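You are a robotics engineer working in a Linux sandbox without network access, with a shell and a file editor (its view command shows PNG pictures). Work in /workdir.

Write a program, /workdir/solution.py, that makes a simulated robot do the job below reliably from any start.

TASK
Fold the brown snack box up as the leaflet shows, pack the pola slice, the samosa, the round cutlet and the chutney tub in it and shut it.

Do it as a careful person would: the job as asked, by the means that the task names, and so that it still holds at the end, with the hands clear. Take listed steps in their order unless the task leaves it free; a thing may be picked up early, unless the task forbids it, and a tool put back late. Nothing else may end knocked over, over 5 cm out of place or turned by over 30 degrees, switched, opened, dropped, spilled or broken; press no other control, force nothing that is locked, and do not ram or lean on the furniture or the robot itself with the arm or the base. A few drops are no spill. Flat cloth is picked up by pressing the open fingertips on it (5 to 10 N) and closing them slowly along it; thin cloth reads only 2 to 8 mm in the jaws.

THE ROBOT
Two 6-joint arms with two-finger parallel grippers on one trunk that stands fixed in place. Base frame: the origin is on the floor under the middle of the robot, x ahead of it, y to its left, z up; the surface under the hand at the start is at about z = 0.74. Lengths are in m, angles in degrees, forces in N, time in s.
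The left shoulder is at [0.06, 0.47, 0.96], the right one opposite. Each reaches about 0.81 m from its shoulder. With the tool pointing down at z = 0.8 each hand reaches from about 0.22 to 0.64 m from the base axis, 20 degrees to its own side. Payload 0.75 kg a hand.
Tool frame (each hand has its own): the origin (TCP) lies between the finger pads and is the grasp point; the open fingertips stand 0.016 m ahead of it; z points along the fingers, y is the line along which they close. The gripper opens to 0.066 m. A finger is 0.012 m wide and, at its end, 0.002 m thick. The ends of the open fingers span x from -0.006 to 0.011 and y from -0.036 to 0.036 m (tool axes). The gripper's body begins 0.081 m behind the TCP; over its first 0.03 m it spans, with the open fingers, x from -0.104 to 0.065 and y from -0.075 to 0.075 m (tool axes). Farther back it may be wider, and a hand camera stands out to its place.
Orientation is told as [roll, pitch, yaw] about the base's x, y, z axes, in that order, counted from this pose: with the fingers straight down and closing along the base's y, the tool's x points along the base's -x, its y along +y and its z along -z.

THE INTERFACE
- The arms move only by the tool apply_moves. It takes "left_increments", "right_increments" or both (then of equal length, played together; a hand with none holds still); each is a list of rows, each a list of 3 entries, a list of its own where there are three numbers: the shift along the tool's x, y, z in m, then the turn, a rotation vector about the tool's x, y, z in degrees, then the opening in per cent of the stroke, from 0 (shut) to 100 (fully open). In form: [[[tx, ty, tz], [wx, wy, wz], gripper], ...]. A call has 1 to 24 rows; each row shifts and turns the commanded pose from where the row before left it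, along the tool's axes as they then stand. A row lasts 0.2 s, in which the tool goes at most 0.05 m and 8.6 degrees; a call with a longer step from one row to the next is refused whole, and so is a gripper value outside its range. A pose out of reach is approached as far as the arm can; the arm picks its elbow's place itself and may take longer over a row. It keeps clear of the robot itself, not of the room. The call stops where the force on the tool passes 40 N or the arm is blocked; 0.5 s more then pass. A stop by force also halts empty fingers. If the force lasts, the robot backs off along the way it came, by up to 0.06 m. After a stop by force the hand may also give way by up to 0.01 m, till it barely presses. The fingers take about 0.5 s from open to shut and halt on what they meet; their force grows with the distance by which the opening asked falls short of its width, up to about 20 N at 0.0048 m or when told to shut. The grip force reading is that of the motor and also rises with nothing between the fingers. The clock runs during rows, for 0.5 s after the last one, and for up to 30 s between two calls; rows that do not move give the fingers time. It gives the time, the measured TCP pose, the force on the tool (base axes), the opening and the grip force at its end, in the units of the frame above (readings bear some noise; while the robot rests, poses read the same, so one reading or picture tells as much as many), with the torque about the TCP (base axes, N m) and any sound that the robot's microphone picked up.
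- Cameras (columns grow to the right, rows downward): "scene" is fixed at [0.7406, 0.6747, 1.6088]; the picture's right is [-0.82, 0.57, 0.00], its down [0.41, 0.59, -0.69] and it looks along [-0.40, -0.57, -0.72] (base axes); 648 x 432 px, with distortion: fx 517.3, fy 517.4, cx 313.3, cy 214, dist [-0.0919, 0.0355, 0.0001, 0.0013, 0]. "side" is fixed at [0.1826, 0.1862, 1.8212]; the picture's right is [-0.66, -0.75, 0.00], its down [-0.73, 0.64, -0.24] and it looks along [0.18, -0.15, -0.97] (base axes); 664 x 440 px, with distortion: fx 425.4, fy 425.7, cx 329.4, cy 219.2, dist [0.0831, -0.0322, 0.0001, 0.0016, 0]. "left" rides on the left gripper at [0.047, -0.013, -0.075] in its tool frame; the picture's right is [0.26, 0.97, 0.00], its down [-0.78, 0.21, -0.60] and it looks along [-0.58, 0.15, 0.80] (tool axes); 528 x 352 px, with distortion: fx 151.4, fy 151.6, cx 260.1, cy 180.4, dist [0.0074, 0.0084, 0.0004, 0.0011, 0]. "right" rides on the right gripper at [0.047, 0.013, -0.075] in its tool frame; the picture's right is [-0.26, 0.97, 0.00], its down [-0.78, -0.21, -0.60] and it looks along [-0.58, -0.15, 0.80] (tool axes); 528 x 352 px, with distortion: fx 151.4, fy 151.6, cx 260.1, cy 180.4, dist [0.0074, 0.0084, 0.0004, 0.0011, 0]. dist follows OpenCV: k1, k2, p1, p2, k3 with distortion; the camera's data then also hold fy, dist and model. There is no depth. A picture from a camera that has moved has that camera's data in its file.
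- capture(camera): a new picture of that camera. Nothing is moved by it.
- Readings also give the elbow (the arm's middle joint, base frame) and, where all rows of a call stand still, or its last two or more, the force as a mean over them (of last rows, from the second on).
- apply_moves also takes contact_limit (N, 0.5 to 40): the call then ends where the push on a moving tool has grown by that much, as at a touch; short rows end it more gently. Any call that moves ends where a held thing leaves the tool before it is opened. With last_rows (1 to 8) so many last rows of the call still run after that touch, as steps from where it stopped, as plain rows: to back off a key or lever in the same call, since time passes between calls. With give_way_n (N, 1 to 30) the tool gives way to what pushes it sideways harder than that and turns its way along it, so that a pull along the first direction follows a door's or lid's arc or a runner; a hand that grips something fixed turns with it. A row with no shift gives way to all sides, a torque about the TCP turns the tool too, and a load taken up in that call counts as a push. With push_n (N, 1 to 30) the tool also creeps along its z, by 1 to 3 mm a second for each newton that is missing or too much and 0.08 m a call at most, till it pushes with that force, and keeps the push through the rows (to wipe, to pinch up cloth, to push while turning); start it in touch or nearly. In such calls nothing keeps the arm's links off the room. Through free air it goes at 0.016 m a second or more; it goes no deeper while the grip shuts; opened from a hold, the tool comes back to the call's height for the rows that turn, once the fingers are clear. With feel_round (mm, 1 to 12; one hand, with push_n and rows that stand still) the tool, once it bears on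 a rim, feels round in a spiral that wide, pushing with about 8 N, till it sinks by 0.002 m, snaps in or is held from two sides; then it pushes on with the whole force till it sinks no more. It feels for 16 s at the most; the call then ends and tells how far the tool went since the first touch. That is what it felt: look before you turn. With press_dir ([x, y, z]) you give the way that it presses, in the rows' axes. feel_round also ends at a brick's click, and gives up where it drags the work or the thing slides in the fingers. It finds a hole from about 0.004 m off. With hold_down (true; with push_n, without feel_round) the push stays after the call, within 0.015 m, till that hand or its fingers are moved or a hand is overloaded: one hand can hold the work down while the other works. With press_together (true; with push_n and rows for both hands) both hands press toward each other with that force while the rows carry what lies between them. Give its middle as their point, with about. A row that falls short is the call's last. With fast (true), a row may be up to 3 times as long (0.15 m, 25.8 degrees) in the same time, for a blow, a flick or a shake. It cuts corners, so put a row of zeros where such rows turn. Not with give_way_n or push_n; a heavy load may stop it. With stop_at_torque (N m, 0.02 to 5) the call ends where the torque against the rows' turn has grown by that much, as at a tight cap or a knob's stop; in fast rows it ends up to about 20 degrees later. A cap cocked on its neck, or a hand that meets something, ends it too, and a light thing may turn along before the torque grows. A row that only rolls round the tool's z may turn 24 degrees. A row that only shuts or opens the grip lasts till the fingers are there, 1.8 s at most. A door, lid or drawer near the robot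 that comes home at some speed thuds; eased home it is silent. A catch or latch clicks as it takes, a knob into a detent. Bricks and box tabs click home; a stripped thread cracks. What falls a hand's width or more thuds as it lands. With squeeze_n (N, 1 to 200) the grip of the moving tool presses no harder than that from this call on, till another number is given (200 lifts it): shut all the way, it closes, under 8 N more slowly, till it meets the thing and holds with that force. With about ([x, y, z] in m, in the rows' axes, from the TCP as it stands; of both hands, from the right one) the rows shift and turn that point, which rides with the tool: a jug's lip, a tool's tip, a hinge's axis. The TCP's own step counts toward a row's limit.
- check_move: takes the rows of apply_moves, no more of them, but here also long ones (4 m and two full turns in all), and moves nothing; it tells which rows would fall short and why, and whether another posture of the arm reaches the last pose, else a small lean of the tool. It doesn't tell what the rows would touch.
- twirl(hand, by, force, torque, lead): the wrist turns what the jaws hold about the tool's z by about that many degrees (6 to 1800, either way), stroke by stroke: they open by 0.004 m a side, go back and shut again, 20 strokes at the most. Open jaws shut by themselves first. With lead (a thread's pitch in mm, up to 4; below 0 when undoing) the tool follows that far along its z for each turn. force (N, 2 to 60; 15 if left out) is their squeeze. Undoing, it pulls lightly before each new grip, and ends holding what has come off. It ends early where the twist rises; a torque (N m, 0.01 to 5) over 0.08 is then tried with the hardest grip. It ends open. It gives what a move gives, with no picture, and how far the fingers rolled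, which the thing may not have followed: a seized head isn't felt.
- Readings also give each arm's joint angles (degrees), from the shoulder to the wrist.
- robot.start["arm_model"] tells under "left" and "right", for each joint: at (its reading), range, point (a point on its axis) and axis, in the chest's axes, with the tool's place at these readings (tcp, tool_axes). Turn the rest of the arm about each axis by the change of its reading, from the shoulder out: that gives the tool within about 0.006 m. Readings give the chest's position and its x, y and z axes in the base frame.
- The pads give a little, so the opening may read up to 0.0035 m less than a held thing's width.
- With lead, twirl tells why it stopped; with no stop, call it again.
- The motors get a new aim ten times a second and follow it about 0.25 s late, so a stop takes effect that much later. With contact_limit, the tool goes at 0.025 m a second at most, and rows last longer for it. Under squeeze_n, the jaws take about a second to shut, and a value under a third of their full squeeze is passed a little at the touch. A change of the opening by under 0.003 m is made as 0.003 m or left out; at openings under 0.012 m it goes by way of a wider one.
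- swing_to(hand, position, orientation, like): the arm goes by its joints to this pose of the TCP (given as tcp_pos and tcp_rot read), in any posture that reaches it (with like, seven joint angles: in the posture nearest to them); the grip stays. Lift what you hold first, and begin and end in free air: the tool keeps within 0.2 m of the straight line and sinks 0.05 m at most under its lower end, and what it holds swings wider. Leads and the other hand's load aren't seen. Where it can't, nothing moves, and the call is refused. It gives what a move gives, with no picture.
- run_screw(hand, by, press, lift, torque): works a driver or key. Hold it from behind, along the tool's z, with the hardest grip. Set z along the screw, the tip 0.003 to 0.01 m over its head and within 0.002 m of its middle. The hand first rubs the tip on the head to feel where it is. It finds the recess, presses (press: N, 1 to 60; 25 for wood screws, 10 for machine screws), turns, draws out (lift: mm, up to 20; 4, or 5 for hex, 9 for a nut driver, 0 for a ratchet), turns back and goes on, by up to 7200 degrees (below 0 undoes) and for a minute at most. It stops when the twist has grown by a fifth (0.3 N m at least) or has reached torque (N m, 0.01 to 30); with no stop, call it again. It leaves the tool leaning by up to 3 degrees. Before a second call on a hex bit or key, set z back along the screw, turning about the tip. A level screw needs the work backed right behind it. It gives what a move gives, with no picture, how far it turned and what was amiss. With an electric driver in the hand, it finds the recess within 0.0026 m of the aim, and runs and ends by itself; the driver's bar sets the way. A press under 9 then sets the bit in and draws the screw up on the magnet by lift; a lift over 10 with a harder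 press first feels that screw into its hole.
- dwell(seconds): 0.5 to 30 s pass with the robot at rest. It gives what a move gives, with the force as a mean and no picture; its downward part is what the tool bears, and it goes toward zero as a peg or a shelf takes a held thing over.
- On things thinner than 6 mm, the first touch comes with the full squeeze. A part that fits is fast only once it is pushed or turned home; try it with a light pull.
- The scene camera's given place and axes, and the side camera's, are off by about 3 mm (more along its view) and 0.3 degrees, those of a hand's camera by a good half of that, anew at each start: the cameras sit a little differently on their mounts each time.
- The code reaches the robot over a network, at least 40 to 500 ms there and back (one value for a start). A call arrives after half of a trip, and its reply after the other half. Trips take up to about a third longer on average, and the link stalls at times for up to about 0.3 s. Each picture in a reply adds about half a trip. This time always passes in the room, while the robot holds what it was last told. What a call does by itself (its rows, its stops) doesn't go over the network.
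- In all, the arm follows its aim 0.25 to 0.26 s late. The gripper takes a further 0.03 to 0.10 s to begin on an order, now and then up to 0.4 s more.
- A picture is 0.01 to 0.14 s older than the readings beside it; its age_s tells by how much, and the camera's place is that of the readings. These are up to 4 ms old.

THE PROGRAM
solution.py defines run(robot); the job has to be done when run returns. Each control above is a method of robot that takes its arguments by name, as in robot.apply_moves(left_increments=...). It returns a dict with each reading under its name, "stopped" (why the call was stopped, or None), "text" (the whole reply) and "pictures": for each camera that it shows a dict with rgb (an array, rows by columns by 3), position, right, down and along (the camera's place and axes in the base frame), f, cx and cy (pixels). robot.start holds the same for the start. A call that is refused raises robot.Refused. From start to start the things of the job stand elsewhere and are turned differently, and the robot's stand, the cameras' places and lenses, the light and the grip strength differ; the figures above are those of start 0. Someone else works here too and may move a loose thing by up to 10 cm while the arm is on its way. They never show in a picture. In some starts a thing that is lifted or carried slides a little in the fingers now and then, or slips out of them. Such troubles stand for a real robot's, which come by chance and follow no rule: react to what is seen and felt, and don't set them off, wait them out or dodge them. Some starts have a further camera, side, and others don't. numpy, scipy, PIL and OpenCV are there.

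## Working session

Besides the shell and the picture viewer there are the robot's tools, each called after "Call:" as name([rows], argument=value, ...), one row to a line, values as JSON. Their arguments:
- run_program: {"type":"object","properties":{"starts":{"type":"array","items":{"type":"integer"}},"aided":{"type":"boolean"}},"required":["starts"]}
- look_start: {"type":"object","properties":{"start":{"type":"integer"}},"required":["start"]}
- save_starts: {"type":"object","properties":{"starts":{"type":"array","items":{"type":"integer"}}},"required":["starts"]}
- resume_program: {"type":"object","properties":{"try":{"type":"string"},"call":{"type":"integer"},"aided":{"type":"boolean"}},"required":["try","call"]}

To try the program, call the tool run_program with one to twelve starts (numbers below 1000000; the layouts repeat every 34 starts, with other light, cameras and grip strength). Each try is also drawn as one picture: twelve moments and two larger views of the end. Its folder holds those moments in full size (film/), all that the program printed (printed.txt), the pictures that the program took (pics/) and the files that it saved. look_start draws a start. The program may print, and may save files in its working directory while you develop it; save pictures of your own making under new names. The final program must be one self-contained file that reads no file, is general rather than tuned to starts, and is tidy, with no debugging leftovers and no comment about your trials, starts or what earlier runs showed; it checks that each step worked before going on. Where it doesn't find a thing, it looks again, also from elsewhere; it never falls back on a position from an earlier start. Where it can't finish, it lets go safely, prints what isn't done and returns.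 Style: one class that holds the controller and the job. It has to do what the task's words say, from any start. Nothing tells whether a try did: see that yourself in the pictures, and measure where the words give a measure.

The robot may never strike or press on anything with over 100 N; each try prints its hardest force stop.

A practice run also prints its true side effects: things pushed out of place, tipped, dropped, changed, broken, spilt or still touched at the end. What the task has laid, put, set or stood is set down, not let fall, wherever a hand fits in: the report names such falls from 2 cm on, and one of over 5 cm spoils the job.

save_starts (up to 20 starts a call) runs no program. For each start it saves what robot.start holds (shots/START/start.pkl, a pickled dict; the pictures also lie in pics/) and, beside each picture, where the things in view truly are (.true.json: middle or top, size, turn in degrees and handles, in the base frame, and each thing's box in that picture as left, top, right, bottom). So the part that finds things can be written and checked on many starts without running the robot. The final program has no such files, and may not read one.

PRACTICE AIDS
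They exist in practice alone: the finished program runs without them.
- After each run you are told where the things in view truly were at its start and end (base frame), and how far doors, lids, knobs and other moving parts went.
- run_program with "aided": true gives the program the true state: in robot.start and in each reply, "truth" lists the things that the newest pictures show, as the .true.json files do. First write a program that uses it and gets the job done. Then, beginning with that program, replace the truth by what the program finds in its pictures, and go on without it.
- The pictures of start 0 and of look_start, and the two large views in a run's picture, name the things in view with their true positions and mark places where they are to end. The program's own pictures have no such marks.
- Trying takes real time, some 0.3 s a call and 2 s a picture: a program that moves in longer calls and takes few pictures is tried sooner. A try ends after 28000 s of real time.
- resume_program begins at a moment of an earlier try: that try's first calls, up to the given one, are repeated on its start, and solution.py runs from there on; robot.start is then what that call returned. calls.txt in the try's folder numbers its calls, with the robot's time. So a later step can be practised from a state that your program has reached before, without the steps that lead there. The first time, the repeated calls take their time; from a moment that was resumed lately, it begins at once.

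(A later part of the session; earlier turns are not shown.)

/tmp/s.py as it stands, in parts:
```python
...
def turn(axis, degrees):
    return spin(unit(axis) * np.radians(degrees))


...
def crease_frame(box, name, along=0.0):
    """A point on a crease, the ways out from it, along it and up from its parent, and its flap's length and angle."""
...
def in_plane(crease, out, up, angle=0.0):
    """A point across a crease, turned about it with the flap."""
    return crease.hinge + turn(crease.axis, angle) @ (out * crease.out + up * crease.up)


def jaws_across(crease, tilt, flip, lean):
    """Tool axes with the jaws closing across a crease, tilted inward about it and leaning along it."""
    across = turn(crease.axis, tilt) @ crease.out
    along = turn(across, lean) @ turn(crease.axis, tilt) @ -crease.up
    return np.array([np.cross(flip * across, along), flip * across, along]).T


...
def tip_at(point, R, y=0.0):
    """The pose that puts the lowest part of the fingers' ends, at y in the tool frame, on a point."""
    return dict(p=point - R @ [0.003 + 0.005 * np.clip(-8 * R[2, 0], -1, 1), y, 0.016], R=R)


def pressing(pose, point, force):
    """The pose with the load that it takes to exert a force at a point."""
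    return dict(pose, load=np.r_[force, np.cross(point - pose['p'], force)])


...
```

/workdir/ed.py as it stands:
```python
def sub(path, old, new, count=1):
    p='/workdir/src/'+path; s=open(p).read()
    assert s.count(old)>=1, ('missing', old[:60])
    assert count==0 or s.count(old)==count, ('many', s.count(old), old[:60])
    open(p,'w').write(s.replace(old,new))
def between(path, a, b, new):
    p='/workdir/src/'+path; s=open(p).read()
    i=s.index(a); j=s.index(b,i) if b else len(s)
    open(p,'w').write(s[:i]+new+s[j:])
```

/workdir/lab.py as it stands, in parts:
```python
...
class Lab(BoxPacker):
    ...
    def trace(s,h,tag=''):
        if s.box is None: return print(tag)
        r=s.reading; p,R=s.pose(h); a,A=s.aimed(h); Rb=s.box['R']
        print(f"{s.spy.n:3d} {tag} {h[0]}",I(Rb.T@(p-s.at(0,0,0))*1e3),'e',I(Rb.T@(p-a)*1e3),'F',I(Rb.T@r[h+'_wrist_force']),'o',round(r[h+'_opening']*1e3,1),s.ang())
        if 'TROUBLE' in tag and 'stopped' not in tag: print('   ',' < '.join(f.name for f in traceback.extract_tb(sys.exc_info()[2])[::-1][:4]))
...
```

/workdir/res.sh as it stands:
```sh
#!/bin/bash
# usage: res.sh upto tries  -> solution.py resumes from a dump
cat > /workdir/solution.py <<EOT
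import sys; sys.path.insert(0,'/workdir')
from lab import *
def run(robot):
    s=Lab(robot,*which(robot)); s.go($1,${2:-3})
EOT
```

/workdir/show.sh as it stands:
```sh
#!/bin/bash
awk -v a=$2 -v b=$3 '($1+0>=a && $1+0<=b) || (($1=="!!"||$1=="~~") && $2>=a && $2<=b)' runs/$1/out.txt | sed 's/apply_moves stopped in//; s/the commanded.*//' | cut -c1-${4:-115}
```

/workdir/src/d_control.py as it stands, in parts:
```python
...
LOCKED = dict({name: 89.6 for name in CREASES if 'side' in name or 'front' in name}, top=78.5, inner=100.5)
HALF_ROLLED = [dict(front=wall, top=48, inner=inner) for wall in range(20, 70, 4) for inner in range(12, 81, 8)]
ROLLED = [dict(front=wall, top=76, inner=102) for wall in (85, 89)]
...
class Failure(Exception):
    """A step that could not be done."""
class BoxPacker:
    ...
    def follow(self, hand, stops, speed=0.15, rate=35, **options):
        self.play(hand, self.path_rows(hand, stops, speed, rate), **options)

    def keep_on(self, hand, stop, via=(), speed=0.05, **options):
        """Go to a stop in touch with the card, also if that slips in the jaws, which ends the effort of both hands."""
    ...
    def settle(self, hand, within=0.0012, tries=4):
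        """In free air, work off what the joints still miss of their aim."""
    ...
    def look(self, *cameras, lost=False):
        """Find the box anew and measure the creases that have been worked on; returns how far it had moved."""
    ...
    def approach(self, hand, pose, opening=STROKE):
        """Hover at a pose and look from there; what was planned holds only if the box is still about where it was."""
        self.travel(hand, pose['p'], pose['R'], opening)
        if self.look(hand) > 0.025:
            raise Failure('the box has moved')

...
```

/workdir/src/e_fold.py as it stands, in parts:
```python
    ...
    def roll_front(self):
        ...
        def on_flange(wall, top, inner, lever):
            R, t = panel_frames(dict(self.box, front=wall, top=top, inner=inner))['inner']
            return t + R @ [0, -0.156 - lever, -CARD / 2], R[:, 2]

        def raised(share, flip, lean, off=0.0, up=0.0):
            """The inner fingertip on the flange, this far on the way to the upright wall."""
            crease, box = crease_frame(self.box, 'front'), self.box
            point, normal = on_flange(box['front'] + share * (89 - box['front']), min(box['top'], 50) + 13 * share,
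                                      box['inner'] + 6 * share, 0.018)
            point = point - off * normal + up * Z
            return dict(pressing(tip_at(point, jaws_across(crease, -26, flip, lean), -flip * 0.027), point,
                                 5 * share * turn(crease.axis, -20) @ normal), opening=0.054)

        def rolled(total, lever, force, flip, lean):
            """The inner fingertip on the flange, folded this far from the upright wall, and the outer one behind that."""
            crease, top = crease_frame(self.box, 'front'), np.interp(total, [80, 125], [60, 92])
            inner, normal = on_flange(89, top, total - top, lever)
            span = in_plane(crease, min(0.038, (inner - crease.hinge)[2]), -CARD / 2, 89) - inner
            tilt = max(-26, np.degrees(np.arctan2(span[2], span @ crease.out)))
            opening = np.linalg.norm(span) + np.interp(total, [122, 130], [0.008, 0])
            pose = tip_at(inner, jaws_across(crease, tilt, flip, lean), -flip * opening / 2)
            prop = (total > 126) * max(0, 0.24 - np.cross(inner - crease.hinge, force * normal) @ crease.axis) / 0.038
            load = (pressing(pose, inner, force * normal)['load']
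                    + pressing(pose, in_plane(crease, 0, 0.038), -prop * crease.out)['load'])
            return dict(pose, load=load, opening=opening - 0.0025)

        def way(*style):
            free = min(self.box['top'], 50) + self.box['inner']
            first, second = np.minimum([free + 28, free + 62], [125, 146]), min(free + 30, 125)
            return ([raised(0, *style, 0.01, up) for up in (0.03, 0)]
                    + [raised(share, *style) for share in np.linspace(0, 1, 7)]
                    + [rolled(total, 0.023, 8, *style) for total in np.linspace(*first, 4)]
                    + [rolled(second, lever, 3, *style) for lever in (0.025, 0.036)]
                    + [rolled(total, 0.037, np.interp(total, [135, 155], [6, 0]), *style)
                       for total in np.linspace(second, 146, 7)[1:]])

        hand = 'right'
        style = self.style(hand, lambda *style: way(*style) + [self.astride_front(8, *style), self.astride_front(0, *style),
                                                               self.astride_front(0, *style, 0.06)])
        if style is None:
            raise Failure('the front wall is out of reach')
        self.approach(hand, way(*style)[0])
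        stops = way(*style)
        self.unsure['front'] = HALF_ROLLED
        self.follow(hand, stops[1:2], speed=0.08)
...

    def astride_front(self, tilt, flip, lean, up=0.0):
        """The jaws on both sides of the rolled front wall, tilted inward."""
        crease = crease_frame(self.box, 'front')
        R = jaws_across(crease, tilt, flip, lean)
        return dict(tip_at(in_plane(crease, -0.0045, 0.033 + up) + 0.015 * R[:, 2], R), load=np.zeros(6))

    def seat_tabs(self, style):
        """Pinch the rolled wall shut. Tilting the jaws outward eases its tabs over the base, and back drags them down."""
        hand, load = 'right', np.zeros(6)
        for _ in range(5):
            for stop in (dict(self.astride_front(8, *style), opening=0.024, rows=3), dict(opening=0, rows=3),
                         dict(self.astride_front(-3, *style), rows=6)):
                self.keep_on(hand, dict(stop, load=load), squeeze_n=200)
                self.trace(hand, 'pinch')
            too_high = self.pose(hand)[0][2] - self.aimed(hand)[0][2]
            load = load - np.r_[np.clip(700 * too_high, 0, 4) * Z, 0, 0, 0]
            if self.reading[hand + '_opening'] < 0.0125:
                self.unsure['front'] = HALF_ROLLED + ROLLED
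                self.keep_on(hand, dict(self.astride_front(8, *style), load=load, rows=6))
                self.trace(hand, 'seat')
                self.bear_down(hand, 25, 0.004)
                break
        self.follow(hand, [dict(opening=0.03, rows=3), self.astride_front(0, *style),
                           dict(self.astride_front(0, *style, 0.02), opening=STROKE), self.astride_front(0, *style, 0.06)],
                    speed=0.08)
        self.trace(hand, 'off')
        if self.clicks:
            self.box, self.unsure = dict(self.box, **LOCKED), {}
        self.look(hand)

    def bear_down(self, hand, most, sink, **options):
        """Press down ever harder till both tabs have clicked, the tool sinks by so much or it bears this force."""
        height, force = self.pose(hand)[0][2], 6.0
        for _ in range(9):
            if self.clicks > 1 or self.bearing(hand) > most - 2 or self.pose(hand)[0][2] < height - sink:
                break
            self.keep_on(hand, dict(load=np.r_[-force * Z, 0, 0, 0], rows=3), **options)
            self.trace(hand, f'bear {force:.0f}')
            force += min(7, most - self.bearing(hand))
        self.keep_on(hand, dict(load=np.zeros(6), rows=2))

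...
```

```bash
cd /workdir && cat > /tmp/e.py <<'EOF'
from ed import *
between('e_fold.py','''        def raised(share''','''    def astride_front(''','''        def raised(share, flip, lean, off=0.0, up=0.0):
            """The inner fingertip on the flange, this far on the way to the upright wall."""
            crease, wall = crease_frame(self.box, 'front'), self.box['front']
            point, normal = on_flange(wall + share * (89 - wall), 45 + 13 * share, free() - 45 + 6 * share, 0.019)
            point, tool = point - off * normal + up * Z, jaws_across(crease, np.interp(share, [0.3, 0.7], [-26, -34]), flip, lean)
            return dict(pressing(tip_at(point, tool, -flip * 0.027), point, 5 * share * turn(crease.axis, -20) @ normal),
                        opening=0.054)

        def rolled(total, lever, force, flip, lean):
            """The inner fingertip on the flange, folded this far from the upright wall, and the outer one propping that."""
            crease, top = crease_frame(self.box, 'front'), np.interp(total, [80, 125], [60, 92])
            inner, normal = on_flange(89, top, total - top, lever)
            span = in_plane(crease, min(0.038, (inner - crease.hinge)[2]), -CARD / 2, 89) - inner
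            tilt = max(-34, np.degrees(np.arctan2(span[2], span @ crease.out)))
            opening = np.linalg.norm(span) + np.interp(total, [122, 130], [0.003, 0])
            pose = tip_at(inner, jaws_across(crease, tilt, flip, lean), -flip * opening / 2)
            prop = max(2.5, (0.24 - np.cross(inner - crease.hinge, force * normal) @ crease.axis) / 0.038)
            load = (pressing(pose, inner, force * normal)['load']
                    + pressing(pose, in_plane(crease, 0, 0.038), -prop * crease.out)['load'])
            return dict(pose, load=load, opening=opening - 0.0025)

        def free():
            return self.box['top'] + self.box['inner']

        def way(*style):
            first = np.linspace(min(free() + 28, 125), np.clip(free() + 62, 122, 146), 4)
            second = np.linspace(np.clip(free() + 30, 90, 125), 146, 7)
            return ([raised(0, *style, 0.01, up) for up in (0.03, 0)]
                    + [raised(share, *style) for share in np.linspace(0, 0.8, 6)]
                    + [rolled(min(free() + 16, 120), 0.021, 3, *style)] + [rolled(total, 0.023, 8, *style) for total in first]
                    + [rolled(second[0], lever, 3, *style) for lever in (0.025, 0.036)]
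                    + [rolled(total, 0.037, np.interp(total, [135, 155], [6, 0]), *style) for total in second[1:]])

        hand = 'right'
        style = self.style(hand, lambda *style: way(*style) + [self.astride_front(8, *style), self.astride_front(0, *style),
                                                               self.astride_front(0, *style, 0.06)])
        if style is None:
            raise Failure('the front wall is out of reach')
        self.approach(hand, way(*style)[0])
        stops = way(*style)
        self.unsure['front'] = HALF_ROLLED
        self.follow(hand, stops[1:2], speed=0.08)
        self.settle(hand)
        for stop in stops[2:]:
            self.keep_on(hand, stop, squeeze_n=200)
            self.trace(hand, f'roll {stop["opening"] * 1000:.0f}')
            if (self.pose(hand)[0] - stop['p']) @ crease_frame(self.box, 'front').out > 0.011:
                break
        else:
            self.seat_tabs(style)
        self.follow(hand, [dict(opening=max(0.03, self.reading[hand + '_opening'] + 0.008), rows=3),
                           self.astride_front(0, *style), dict(self.astride_front(0, *style, 0.02), opening=STROKE),
                           self.astride_front(0, *style, 0.06)], speed=0.08)
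        self.trace(hand, 'off')
        if self.clicks:
            self.box, self.unsure = dict(self.box, **LOCKED), {}
        self.look(hand)

''')
between('e_fold.py','''            if self.reading[hand + '_opening'] < 0.0125:''','''    def bear_down(''','''            if self.reading[hand + '_opening'] < 0.0125:
                break
        if 0.006 < self.reading[hand + '_opening'] < 0.0125:
            self.unsure['front'] = HALF_ROLLED + ROLLED
            self.keep_on(hand, dict(self.astride_front(8, *style), load=load, rows=6))
            self.trace(hand, 'seat')
            self.bear_down(hand, 18, 0.004)

''')
sub('d_control.py',"HALF_ROLLED = [dict(front=wall, top=48, inner=inner) for wall in range(20, 70, 4) for inner in range(12, 81, 8)]",
"""HALF_ROLLED = [dict(front=wall, top=min(0.6 * fold, 52), inner=max(0.4 * fold, fold - 52))
               for wall in range(20, 70, 4) for fold in range(28, 133, 8)]""")
EOF
python3 /tmp/e.py; ./res.sh 6 3
```

```text
(no output)
```

Call:
resume_program(try="runs/124_start6", call=357, aided=true)

```text
start 6: the program ran to its end; ended at 723 s after 57 calls; force stops 0; side effects: none; picture: runs/125_start6/film.png
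truly, at the start (base frame, m): brown snack box middle [0.349, 0.02, 0.741], turned -9.0 degrees; pola slice middle [0.59, -0.346, 0.761], turned -91.0 degrees; brown snack box inside top [0.349, 0.022, 0.743], turned -9.0 degrees; samosa middle [0.507, -0.345, 0.759], turned -91.0 degrees; round cutlet middle [0.423, -0.344, 0.759], turned 89.0 degrees; chutney tub middle [0.34, -0.342, 0.761], turned -91.0 degrees; brown snack box left side middle [0.23, 0.038, 0.741], turned to 0.0 degrees (shut 90.0, open 0.0); brown snack box front wall middle [0.33, -0.105, 0.741], turned to -0.0 degrees (shut 90.0, open 0.0); brown snack box right side middle [0.468, 0.002, 0.741], turned to 0.0 degrees (shut 90.0, open 0.0); brown snack box back wall middle [0.368, 0.144, 0.741], turned to -0.0 degrees (shut 90.0, open 0.0); brown snack box wall top middle [0.326, -0.132, 0.741], turned to -0.0 degrees (shut 90.0, open 0.0); brown snack box left front ear middle [0.211, -0.088, 0.741], turned to -0.0 degrees (shut 90.0, open 0.0); brown snack box right front ear middle [0.449, -0.124, 0.741], turned to -0.0 degrees (shut 90.0, open 0.0); brown snack box inner wall middle [0.322, -0.158, 0.741], turned to 0.0 degrees (shut 90.0, open 0.0); brown snack box left back ear middle [0.248, 0.162, 0.741], turned to 0.0 degrees (shut 90.0, open 0.0); brown snack box right back ear middle [0.487, 0.126, 0.741], turned to 0.0 degrees (shut 90.0, open 0.0)
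truly, at the end (base frame, m): brown snack box middle [0.372, 0.075, 0.741], turned 0.0 degrees; pola slice middle [0.59, -0.346, 0.761], turned -91.0 degrees; brown snack box inside top [0.372, 0.077, 0.743], turned 0.0 degrees; samosa middle [0.507, -0.345, 0.759], turned -91.0 degrees; round cutlet middle [0.423, -0.344, 0.759], turned 89.0 degrees; chutney tub middle [0.34, -0.342, 0.761], turned -91.0 degrees; brown snack box wall top middle [0.372, -0.024, 0.79], turned to 80.5 degrees (shut 90.0, open 0.0); brown snack box inner wall middle [0.372, -0.02, 0.767], turned to 98.6 degrees (shut 90.0, open 0.0); brown snack box front wall middle [0.372, -0.027, 0.766], turned to 89.5 degrees (shut 90.0, open 0.0); brown snack box left front ear middle [0.305, -0.023, 0.766], turned to 89.6 degrees (shut 90.0, open 0.0); brown snack box right front ear middle [0.44, -0.023, 0.766], turned to 89.6 degrees (shut 90.0, open 0.0); brown snack box left side middle [0.275, 0.075, 0.766], turned to 88.7 degrees (shut 90.0, open 0.0); brown snack box right side middle [0.469, 0.075, 0.766], turned to 88.7 degrees (shut 90.0, open 0.0); brown snack box left back ear middle [0.302, 0.173, 0.766], turned to 90.1 degrees (shut 90.0, open 0.0); brown snack box right back ear middle [0.442, 0.174, 0.766], turned to 89.5 degrees (shut 90.0, open 0.0); brown snack box back wall middle [0.372, 0.201, 0.742], turned to 0.1 degrees (shut 90.0, open 0.0)
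truly, parts that move: brown snack box left side turns from 90 (shut) to 0 (open) degrees: 0 at the start, 0 to 147.5 on the way, 88.7 at the end; brown snack box front wall turns from 90 (shut) to 0 (open) degrees: -0 at the start, -0.3 to 90.6 on the way, 89.5 at the end; brown snack box right side turns from 90 (shut) to 0 (open) degrees: 0 at the start, 0 to 149.6 on the way, 88.7 at the end; brown snack box back wall turns from 90 (shut) to 0 (open) degrees: -0 at the start, -0.8 to 0.2 on the way, 0.1 at the end; brown snack box wall top turns from 90 (shut) to 0 (open) degrees: -0 at the start, -1.1 to 93.4 on the way, 80.5 at the end; brown snack box left front ear turns from 90 (shut) to 0 (open) degrees: -0 at the start, -28.9 to 153.5 on the way, 89.6 at the end; brown snack box right front ear turns from 90 (shut) to 0 (open) degrees: -0 at the start, -36.5 to 152.2 on the way, 89.6 at the end; brown snack box inner wall turns from 90 (shut) to 0 (open) degrees: 0 at the start, -0.1 to 116.2 on the way, 98.6 at the end
```

```bash
cd /workdir && ./show.sh 125_start6 350 470 100 | sed 's/ nfe=.*//; s/ ffe=.*//' | head -50
```

```text
360 FIT 71 0.83 d 3,3 -0.8 top=59/46! inner=13/24!
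366 roll 54 r 4,-182,47 e 1,-2,0 F -3,-3,1 o 53.4 inner=28
367 roll 54 r 4,-172,54 e 1,-2,-1 F 0,-1,-3 o 53.4 front=36 top=49 inner=30
368 roll 54 r 4,-159,60 e 1,0,0 F -2,-5,0 o 53.4 front=47 top=51
369 roll 54 r 4,-146,62 e 1,1,1 F -2,-4,2 o 53.4 front=51 top=57 inner=34
370 roll 54 r 3,-134,61 e 0,1,0 F -2,-5,3 o 53.4 front=53 top=63 inner=38
371 roll 54 r 2,-122,57 e -1,1,-1 F -1,-4,2 o 53.4 top=70 inner=42
372 roll 32 r 3,-99,60 e 0,0,-1 F -3,-8,4 o 33.0 front=91 top=56 inner=37
373 roll 32 r 3,-98,54 e 0,-3,-5 F -2,-3,4 o 32.6 front=89 top=72 inner=43 fs=88
374 roll 31 r 3,-95,54 e 0,-2,-4 F -3,-4,4 o 29.6 front=88 top=76 inner=47 ns=88
375 roll 28 r 3,-92,52 e 0,-1,-3 F -3,-7,5 o 28.2 front=90 top=82 inner=48 ns=89 fs=89
376 roll 23 r 3,-94,51 e 0,-3,0 F 0,-4,13 o 22.1 top=86 inner=55
377 roll 34 r 0,-95,49 e -3,-2,-9 F 6,2,-6 o 33.0 front=87 top=76 inner=48
378 roll 44 r -1,-85,57 e -4,0,-1 F -4,-9,3 o 44.5 front=91 top=64 inner=40 ns=87 fs=88
379 roll 44 r 0,-84,52 e -3,-1,-4 F -4,-6,3 o 43.9 top=72 inner=44
380 roll 42 r 0,-85,48 e -3,-1,-3 F -4,-5,4 o 41.1 top=76 inner=47
381 roll 39 r 1,-86,45 e -2,-1,-1 F -1,-2,6 o 38.4 top=79 inner=49 ns=88 fs=88
382 roll 34 r 1,-89,40 e -2,-4,-3 F -3,-6,6 o 33.3 top=85 inner=54
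383 roll 31 r 2,-90,38 e -1,-3,-1 F -1,-2,8 o 31.3 top=87 inner=55
   !! 384  row 2 (right hand): the held thing left the tool; 
388 roll 27 r 2,-91,36 e -1,-2,0 F 2,-2,2 o 27.2 top=91 inner=58 ns=90 fs=90 T=372,75,0
   !! 389  row 3 (right hand): the held thing left the tool; 
393 pinch r 3,-93,36 e 0,4,1 F -5,-4,0 o 22.8 front=89 top=93 inner=66
394 pinch r 3,-94,37 e 0,3,1 F -3,-3,3 o 17.7 front=91 top=78 inner=87
395 pinch r 3,-100,38 e 0,-3,2 F 2,1,4 o 8.2 top=64 inner=116 ns=88
396 seat r 3,-98,37 e 0,-1,1 F -8,-11,6 o 9.5 top=78 inner=103
397 bear 6 r 3,-98,37 e 0,-1,1 F 0,-3,12 o 9.5 
398 bear 12 r 3,-98,37 e 0,-1,1 F -4,-7,16 o 9.5 
399 bear 15 r 3,-98,37 e 0,-1,1 F 0,-2,20 o 9.5 
401 off r 3,-96,92 e 0,1,-3 F 0,1,-3 o 65.6 front=90 inner=101
404 FIT 296 0.92 d 0,0 -0.3 front=91/90 top=76/78 inner=102/101
408 FIT 152 0.84 d -1,1 -0.2 
   ~~ 412 ['heard: click, click']
412 bear 6 r -1,-93,69 e -1,1,1 F 0,-1,11 o 65.3 top=80 inner=99 T=372,75,0
```

```bash
cd /workdir && ls && wc -l src/*.py && cat fresh.sh res.sh sum.sh show.sh ob.sh && cat src/g_pack.py src/h_job.py
```

```text
D.pkl
__pycache__
build.py
dev.py
ed.py
ex.py
exp1.py
fresh.sh
geo.py
lab.py
lab_old.py
lp.sh
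mont.py
o.sh
ob.sh
off.py
oo.sh
pics
res.sh
runs
shots
show.sh
solution.py
src
src_old
start0
sum.sh
t1.py
t10.py
t11.py
t12.py
t13.py
t14.py
t15.py
t16.py
t17.py
t2.py
t3.py
t4.py
t5.py
t6.py
t7.py
t8.py
t9.py
tab.py
v
vis.py
   237 src/a_geom.py
   376 src/b_vision.py
   113 src/c_arm.py
   455 src/d_control.py
   389 src/e_fold.py
   171 src/f_lid.py
   157 src/g_pack.py
   121 src/h_job.py
  2019 total
#!/bin/bash
cat > /workdir/solution.py <<EOT
import sys; sys.path.insert(0,'/workdir')
from lab import *
def run(robot):
    Lab(robot).go($1,${2:-3})
EOT
#!/bin/bash
# usage: res.sh upto tries  -> solution.py resumes from a dump
cat > /workdir/solution.py <<EOT
import sys; sys.path.insert(0,'/workdir')
from lab import *
def run(robot):
    s=Lab(robot,*which(robot)); s.go($1,${2:-3})
EOT
#!/bin/bash
# usage: sum.sh RUN
for r in runs/$1_*; do echo "## $r $(grep -c FIT $r/out.txt) fits, $(grep -c BADFIT $r/out.txt) bad, $(grep -c weak $r/out.txt) weak, $(grep -c '!!' $r/out.txt) stops; $(grep dump $r/out.txt | tail -1) $(grep -E 'GAVE|DONE' $r/out.txt)"; grep -E "TROUBLE|Error|^ +[a-z_<>]+ <" $r/out.txt | sed 's/Failure//; s/) l .*/)/' | cut -c1-110 | head -12; grep "home" $r/out.txt | tail -1 | sed 's/.* o / home o /' | cut -c1-60; done
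#!/bin/bash
awk -v a=$2 -v b=$3 '($1+0>=a && $1+0<=b) || (($1=="!!"||$1=="~~") && $2>=a && $2<=b)' runs/$1/out.txt | sed 's/apply_moves stopped in//; s/the commanded.*//' | cut -c1-${4:-115}
#!/bin/bash
# usage: ob.sh N [keep-regex] [from] [max lines]
for r in $(ls -d runs/* | tail -$1); do echo "#### $r"; sed -n "/${3:-.}/,\$p" $r/out.txt | grep -E "==|TROUBLE|BADFIT|!!|~~|GAVE|DONE|dump|Error|${2:-zzz}" | cut -c1-150 | head -${4:-60}; tail -3 $r/printed.txt; done
    # ------------------------------------------------------------ packing

    def spot_food(self, name, views, low, high, step=0.002):
        """The clearest sight of a food between two corners, on whatever it lies, or None."""
        view, seen = max(((view, match_food(view, name, low, high, BOARD, step)) for view in views),
                         key=lambda pair: pair[1].score)
        if seen.score < 0.55:
            return None
        around = np.c_[seen.p[:2] + _ring(0.04), np.full(24, BOARD)]
        pixels = project(view, around)[0][None]
        white = (sample(view['warm'], pixels, 1.0) < 0.3) & (sample(view['light'], pixels) > 4.4)
        inside = abs((seen.p - self.box['p']) @ self.box['R'])[:2].max() < 0.095
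        if inside or white.mean() < 0.15:
            seen = match_food(view, name, seen.p - 0.015, seen.p + 0.015, TABLE + CARD * inside, step)
        seen.inside = inside
        return seen

    def find_food(self, name, hint=None):
        """Find a food with the fixed cameras or by looking over the table, and then from close by."""
        hand, low, high = 'right', (0.2, -0.55), (0.78, 0.3)
        for point in (hint, None, (0.35, -0.2), (0.55, -0.2), self.box['p'], (0.4, -0.4), (0.6, -0.35), (0.3, -0.05)):
            if point is not None:
                self.view_from(hand, np.r_[point[:2], TABLE], 0.1 if point is hint else 0.17)
            if point is hint:
                seen = hint is not None and self.spot_food(name, [self.view(hand)], hint - 0.05, hint + 0.05)
            else:
                views = [self.view(camera) for camera in (hand, *self.fixed)[point is None:]]
                seen = self.spot_food(name, views, low, high)
                if seen:
                    self.view_from(hand, seen.p, 0.1)
                    seen = self.spot_food(name, [self.view(hand)], seen.p - 0.05, seen.p + 0.05)
            if seen:
                return seen
        raise Failure(f'the {name} is not to be seen')

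    def in_box(self, points):
        """Points of the table's plane in the box's frame."""
        return (points - self.box['p'][:2]) @ self.box['R'][:2, :2]

    def plan_carry(self, name, seen):
        """The easiest grip on a food with which it can also be set down in a free part of the box."""
        arm, food = self.arms['right'], FOODS[name]
        card = card_points(self.box)
        card = card[card[:, 2] > TABLE + 0.012]
        packed = [self.box['p'][:2] + outline @ self.box['R'][:2, :2].T for outline in self.packed.values()]
        around = np.concatenate([card] + [np.c_[outline, np.full(len(outline), TABLE + z)]
                                          for outline in packed for z in (0.01, 0.025)])
        spots = [spot for spot in (self.at(x, y, CARD) for x, y in SPOTS)
                 if all(gap(outline, [spot]) > 0.025 for outline in packed)]
        options = sorted(((lean, tilt) for lean in (0, 12, -12, 22, -22, 30, -30, 37, -37, 43, -43)
                          for tilt in (0, 8, -8, 15, -15, 22, -22)), key=lambda way: abs(way[0]) + 4 * abs(way[1]))

        def grip(p, yaw, way, middle, lean, tilt):
            R = turn(Z, yaw + way - 90) @ turn(X, tilt) @ turn(Y, lean) @ DOWN
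            point = p + turn(Z, yaw) @ middle + (0.011 + 0.012 * np.sin(np.radians(abs(tilt)))) * Z
            return dict(p=point - R @ [0.003, 0, 0.009], R=R)

        def effort(pose, opening, rise):
            """How awkward it is to go down to a pose, or None where that is out of reach or touches something."""
            if np.linalg.norm(pose['p'] - 0.19 * pose['R'][:, 2] - arm.points[1]) > 0.68:
                return None
            if any(hand_gap(pose, opening, around - up * Z) < 0.005 for up in (0, 0.015, 0.03)):
                return None
            joints = track(arm, [pose, dict(pose, p=pose['p'] + rise * Z)], 14)
            return None if joints is None else abs(np.degrees(joints[0, 5])) / 6 - min(np.degrees(joints[0, 2]), 60)

        @functools.cache
        def picks(lean, tilt):
            found = [(cost, way + flip, middle, width) for way, middle, width in food.grips for flip in (0, 180)
                     if (cost := effort(grip(seen.p, seen.yaw, way + flip, middle, lean, tilt), width + 0.014, 0.04)) is not None]
            return sorted(found, key=lambda pick: pick[0])[:2]

        for spot in spots:
            for lean, tilt in options:
                for _, way, middle, width in picks(lean, tilt):
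                    places = []
                    for yaw in range(0, 360, 15):
                        local = food_outline(name, np.zeros(3), yaw - yaw_of(self.box['R']))
                        p = spot - self.box['R'] @ np.r_[(local.max(0) + local.min(0)) / 2, 0]
                        outline, pose = food_outline(name, p, yaw), grip(p, yaw, way, middle, lean, tilt / 2)
                        if (abs(self.in_box(outline)).max() < 0.083 and all(gap(other, outline) > 0.005 for other in packed)
                                and (cost := effort(pose, width + 0.012, 0.06)) is not None):
                            places.append((cost, yaw, pose))
                    if places:
                        return (grip(seen.p, seen.yaw, way, middle, lean, tilt),
                                min(places, key=lambda place: place[:2])[2], width)
        raise Failure(f'the {name} cannot be reached')

    def set_down(self, pose):
        """Lower a held food until it rests, let it go and draw the fingers out."""
        hand = 'right'
        self.follow(hand, [dict(pose, p=pose['p'] + 0.05 * Z)], speed=0.08)
        self.settle(hand)
        self.follow(hand, [dict(p=pose['p'] + 0.015 * Z)], speed=0.08)
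        self.follow(hand, [dict(p=pose['p'] - 0.0015 * Z), dict(rows=2)], speed=0.03)
        self.trace(hand, 'set')
        self.follow(hand, [dict(opening=max(self.reading[hand + '_opening'], 0.03) + 0.011, rows=5)], squeeze_n=200)
        self.arms[hand].laden = False
        p, R = self.aimed(hand)
        self.follow(hand, [dict(p=p - 0.03 * R[:, 2]), dict(p=p - 0.03 * R[:, 2] + 0.045 * Z)], speed=0.07)

    def carry(self, name, seen):
        """Take a food gently to its place in the box and set it down; returns that place."""
        hand, period = 'right', FOODS[name].period
        pick, place, width = self.plan_carry(name, seen)
        self.travel(hand, pick['p'] + 0.04 * Z, pick['R'], STROKE)
        self.settle(hand)
        again = self.spot_food(name, [self.view(hand)], seen.p - 0.012, seen.p + 0.012, 0.001)
        self.trace(hand, f'again {again and (again.p - seen.p, again.yaw - seen.yaw, again.score)}')
        if not again or abs((again.yaw - seen.yaw + period / 2) % period - period / 2) > 15:
            raise Failure(f'the {name} has moved')
        pick['p'] = pick['p'] + again.p - seen.p
        self.follow(hand, [dict(p=pick['p'] + 0.026 * Z, opening=min(STROKE, width + (0.014 if seen.inside else 0.024)))],
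                    speed=0.06)
        self.settle(hand)
        self.follow(hand, [pick], speed=0.05)
        self.follow(hand, [dict(opening=0, rows=9)], squeeze_n=4)
        self.trace(hand, 'grip')

        def check_grip():
            if self.reading[hand + '_opening'] < 0.55 * width:
                raise Failure(f'the {name} is not in the fingers')

        check_grip()
        self.arms[hand].laden, planned = True, self.box
        try:
            self.follow(hand, [dict(p=pick['p'] + 0.012 * Z), dict(rows=3)], speed=0.04)
            check_grip()
            self.travel(hand, place['p'] + 0.06 * Z, place['R'], None, place['p'][2] + 0.06 - TABLE, True)
            check_grip()
            self.look(hand)
            swivel = self.box['R'] @ planned['R'].T
            place = dict(p=self.box['p'] + swivel @ (place['p'] - planned['p']), R=swivel @ place['R'])
            if track(self.arms[hand], [dict(place, p=place['p'] + 0.05 * Z), place], 10) is None:
                raise Failure('the box has moved')
        except Failure:
            self.follow(hand, [dict(opening=0, rows=3)], squeeze_n=4)
            if self.reading[hand + '_opening'] > 0.55 * width:
                self.travel(hand, pick['p'] + 0.05 * Z, pick['R'], None, 0.085, True)
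                self.set_down(pick)
            raise
        self.set_down(place)
        return place['p']

    def pack(self, name):
        """Bring a food into the box, and see that it lies there."""
        self.place_box('packing')
        seen = self.find_food(name)
        self.trace('right', f'seen {name} {seen}')
        if not (seen.inside and abs(self.in_box(food_outline(name, seen.p, seen.yaw))).max() < 0.088):
            seen = self.find_food(name, self.carry(name, seen))
            self.trace('right', f'seen {name} {seen}')
        outline = self.in_box(food_outline(name, seen.p, seen.yaw))
        if abs(outline).max() > 0.094:
            raise Failure(f'the {name} is not in the box')
        self.packed[name] = outline

    # ------------------------------------------------------------ the steps

    def raise_sides(self):
        for name, stage in (('far side', 'blank'), ('near side', 'sides')):
            if self.box[name] < 85:
                self.fold_flap(name, 156, 85, stage)

    def turn_ears(self):
        for name, goal, least in (('far front ear', 154, 78), ('near front ear', 154, 78),
                                  ('far back ear', 163, 83), ('near back ear', 163, 83)):
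            if self.box[name] < least:
                self.place_box('sides')
                self.turn_ear(name, goal)
            if self.box[name] < least:
                raise Failure(f'the {name} does not stay in')

    def crease_flange(self):
        self.fold_flap('inner', 55, 12, 'sides')

    def hold_at(self, stage):
        """Have the box at the place for a stage, held down by the left hand."""
        self.place_box(stage)
        if not self.arms['left'].load.any():
            self.hold_down('left', 0.04, 25)

    def raise_front(self):
        if self.box['front'] < 25 and self.box['top'] < 25:
            self.hold_at('lifting')
            self.lift_front()
            if self.box['front'] < 25:
                raise Failure('the front wall does not stay up')
        if self.box['top'] < 35:
            self.hold_at('front')
            self.crease_top()
        if self.box['top'] < 35:
            raise Failure('the top of the front wall is not creased')

    def lock_front(self):
        if self.box['front'] < 84:
            self.hold_at('front')
            self.roll_front()
        self.lift_off('left')
        if self.box['front'] >= 84 and self.clicks < 2:
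            self.press_front()
        if not self.clicks:
            self.unsure['front'] = HALF_ROLLED + ROLLED
            raise Failure('the tabs of the front wall have not clicked')
        self.box.update(LOCKED)

    def fold_lid_flaps(self):
        for name, goal, least in (('near wing', 160, 88), ('far wing', 160, 88), ('tuck', 98, 47)):
            if self.box[name] < least:
                self.fold_flap(name, goal, least, 'lid')

    def raise_back(self):
        if self.box['back'] < 20:
            self.place_box('lid')
            self.hold_down('right', -0.01, 18)
            self.raise_lid()
        if self.box['back'] < 20:
            raise Failure('the back wall does not stay up')

    def shut_lid(self):
        if self.box['back'] + self.box['lid'] < 170:
            self.push_lid()
            self.tuck_in()
        else:
            self.press_lid()
        self.recover()
        if self.box['back'] + self.box['lid'] < 175:
            raise Failure('the lid does not stay shut')

    def recover(self):
        """Clear the hands and see how things stand: first from afar, so that a hand can go over the box safely."""
        self.withdraw()
        if self.room is not None:
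            unsure = self.unsure
            with contextlib.suppress(Failure):
                self.look(*self.fixed)
            self.unsure = unsure
            hand, y = ('right', -0.07) if self.box['back'] > 20 else ('left', 0)
            self.view_from(hand, self.at(0, y, 0), 0.17)
            self.look(hand, *self.fixed)

    def steps(self):
        return ([('finding the blank', self.survey), ('raising the sides', self.raise_sides),
                 ('turning the ears in', self.turn_ears), ('creasing the flange', self.crease_flange),
                 ('raising the front wall', self.raise_front), ('locking the front wall', self.lock_front),
                 ('folding the flaps of the lid', self.fold_lid_flaps), ('raising the back wall', self.raise_back)]
                + [(f'packing the {name}', functools.partial(self.pack, name)) for name in FOODS]
                + [('shutting the lid', self.shut_lid)])

    def attempt(self, step, tries=7):
        """Do a step, again after each mishap; returns whether it has worked."""
        self.trouble = None
        for _ in range(tries):
            try:
                if self.trouble:
                    self.recover()
                step()
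                return True
            except Exception as trouble:
                self.trouble = trouble
                self.trace('left', f'TROUBLE {trouble!r}')
                if not isinstance(trouble, Failure):
                    self.drop_commands()
        return False

    def work(self):
        steps = self.steps()
        while steps and self.attempt(steps[0][1]):
            steps.pop(0)
        self.withdraw()
        if steps:
            print(f'Stopped because {self.trouble}. Not done: {", ".join(what for what, _ in steps)}.')
        else:
            print('The box is folded, packed and shut.')


def run(robot):
    BoxPacker(robot).work()
```

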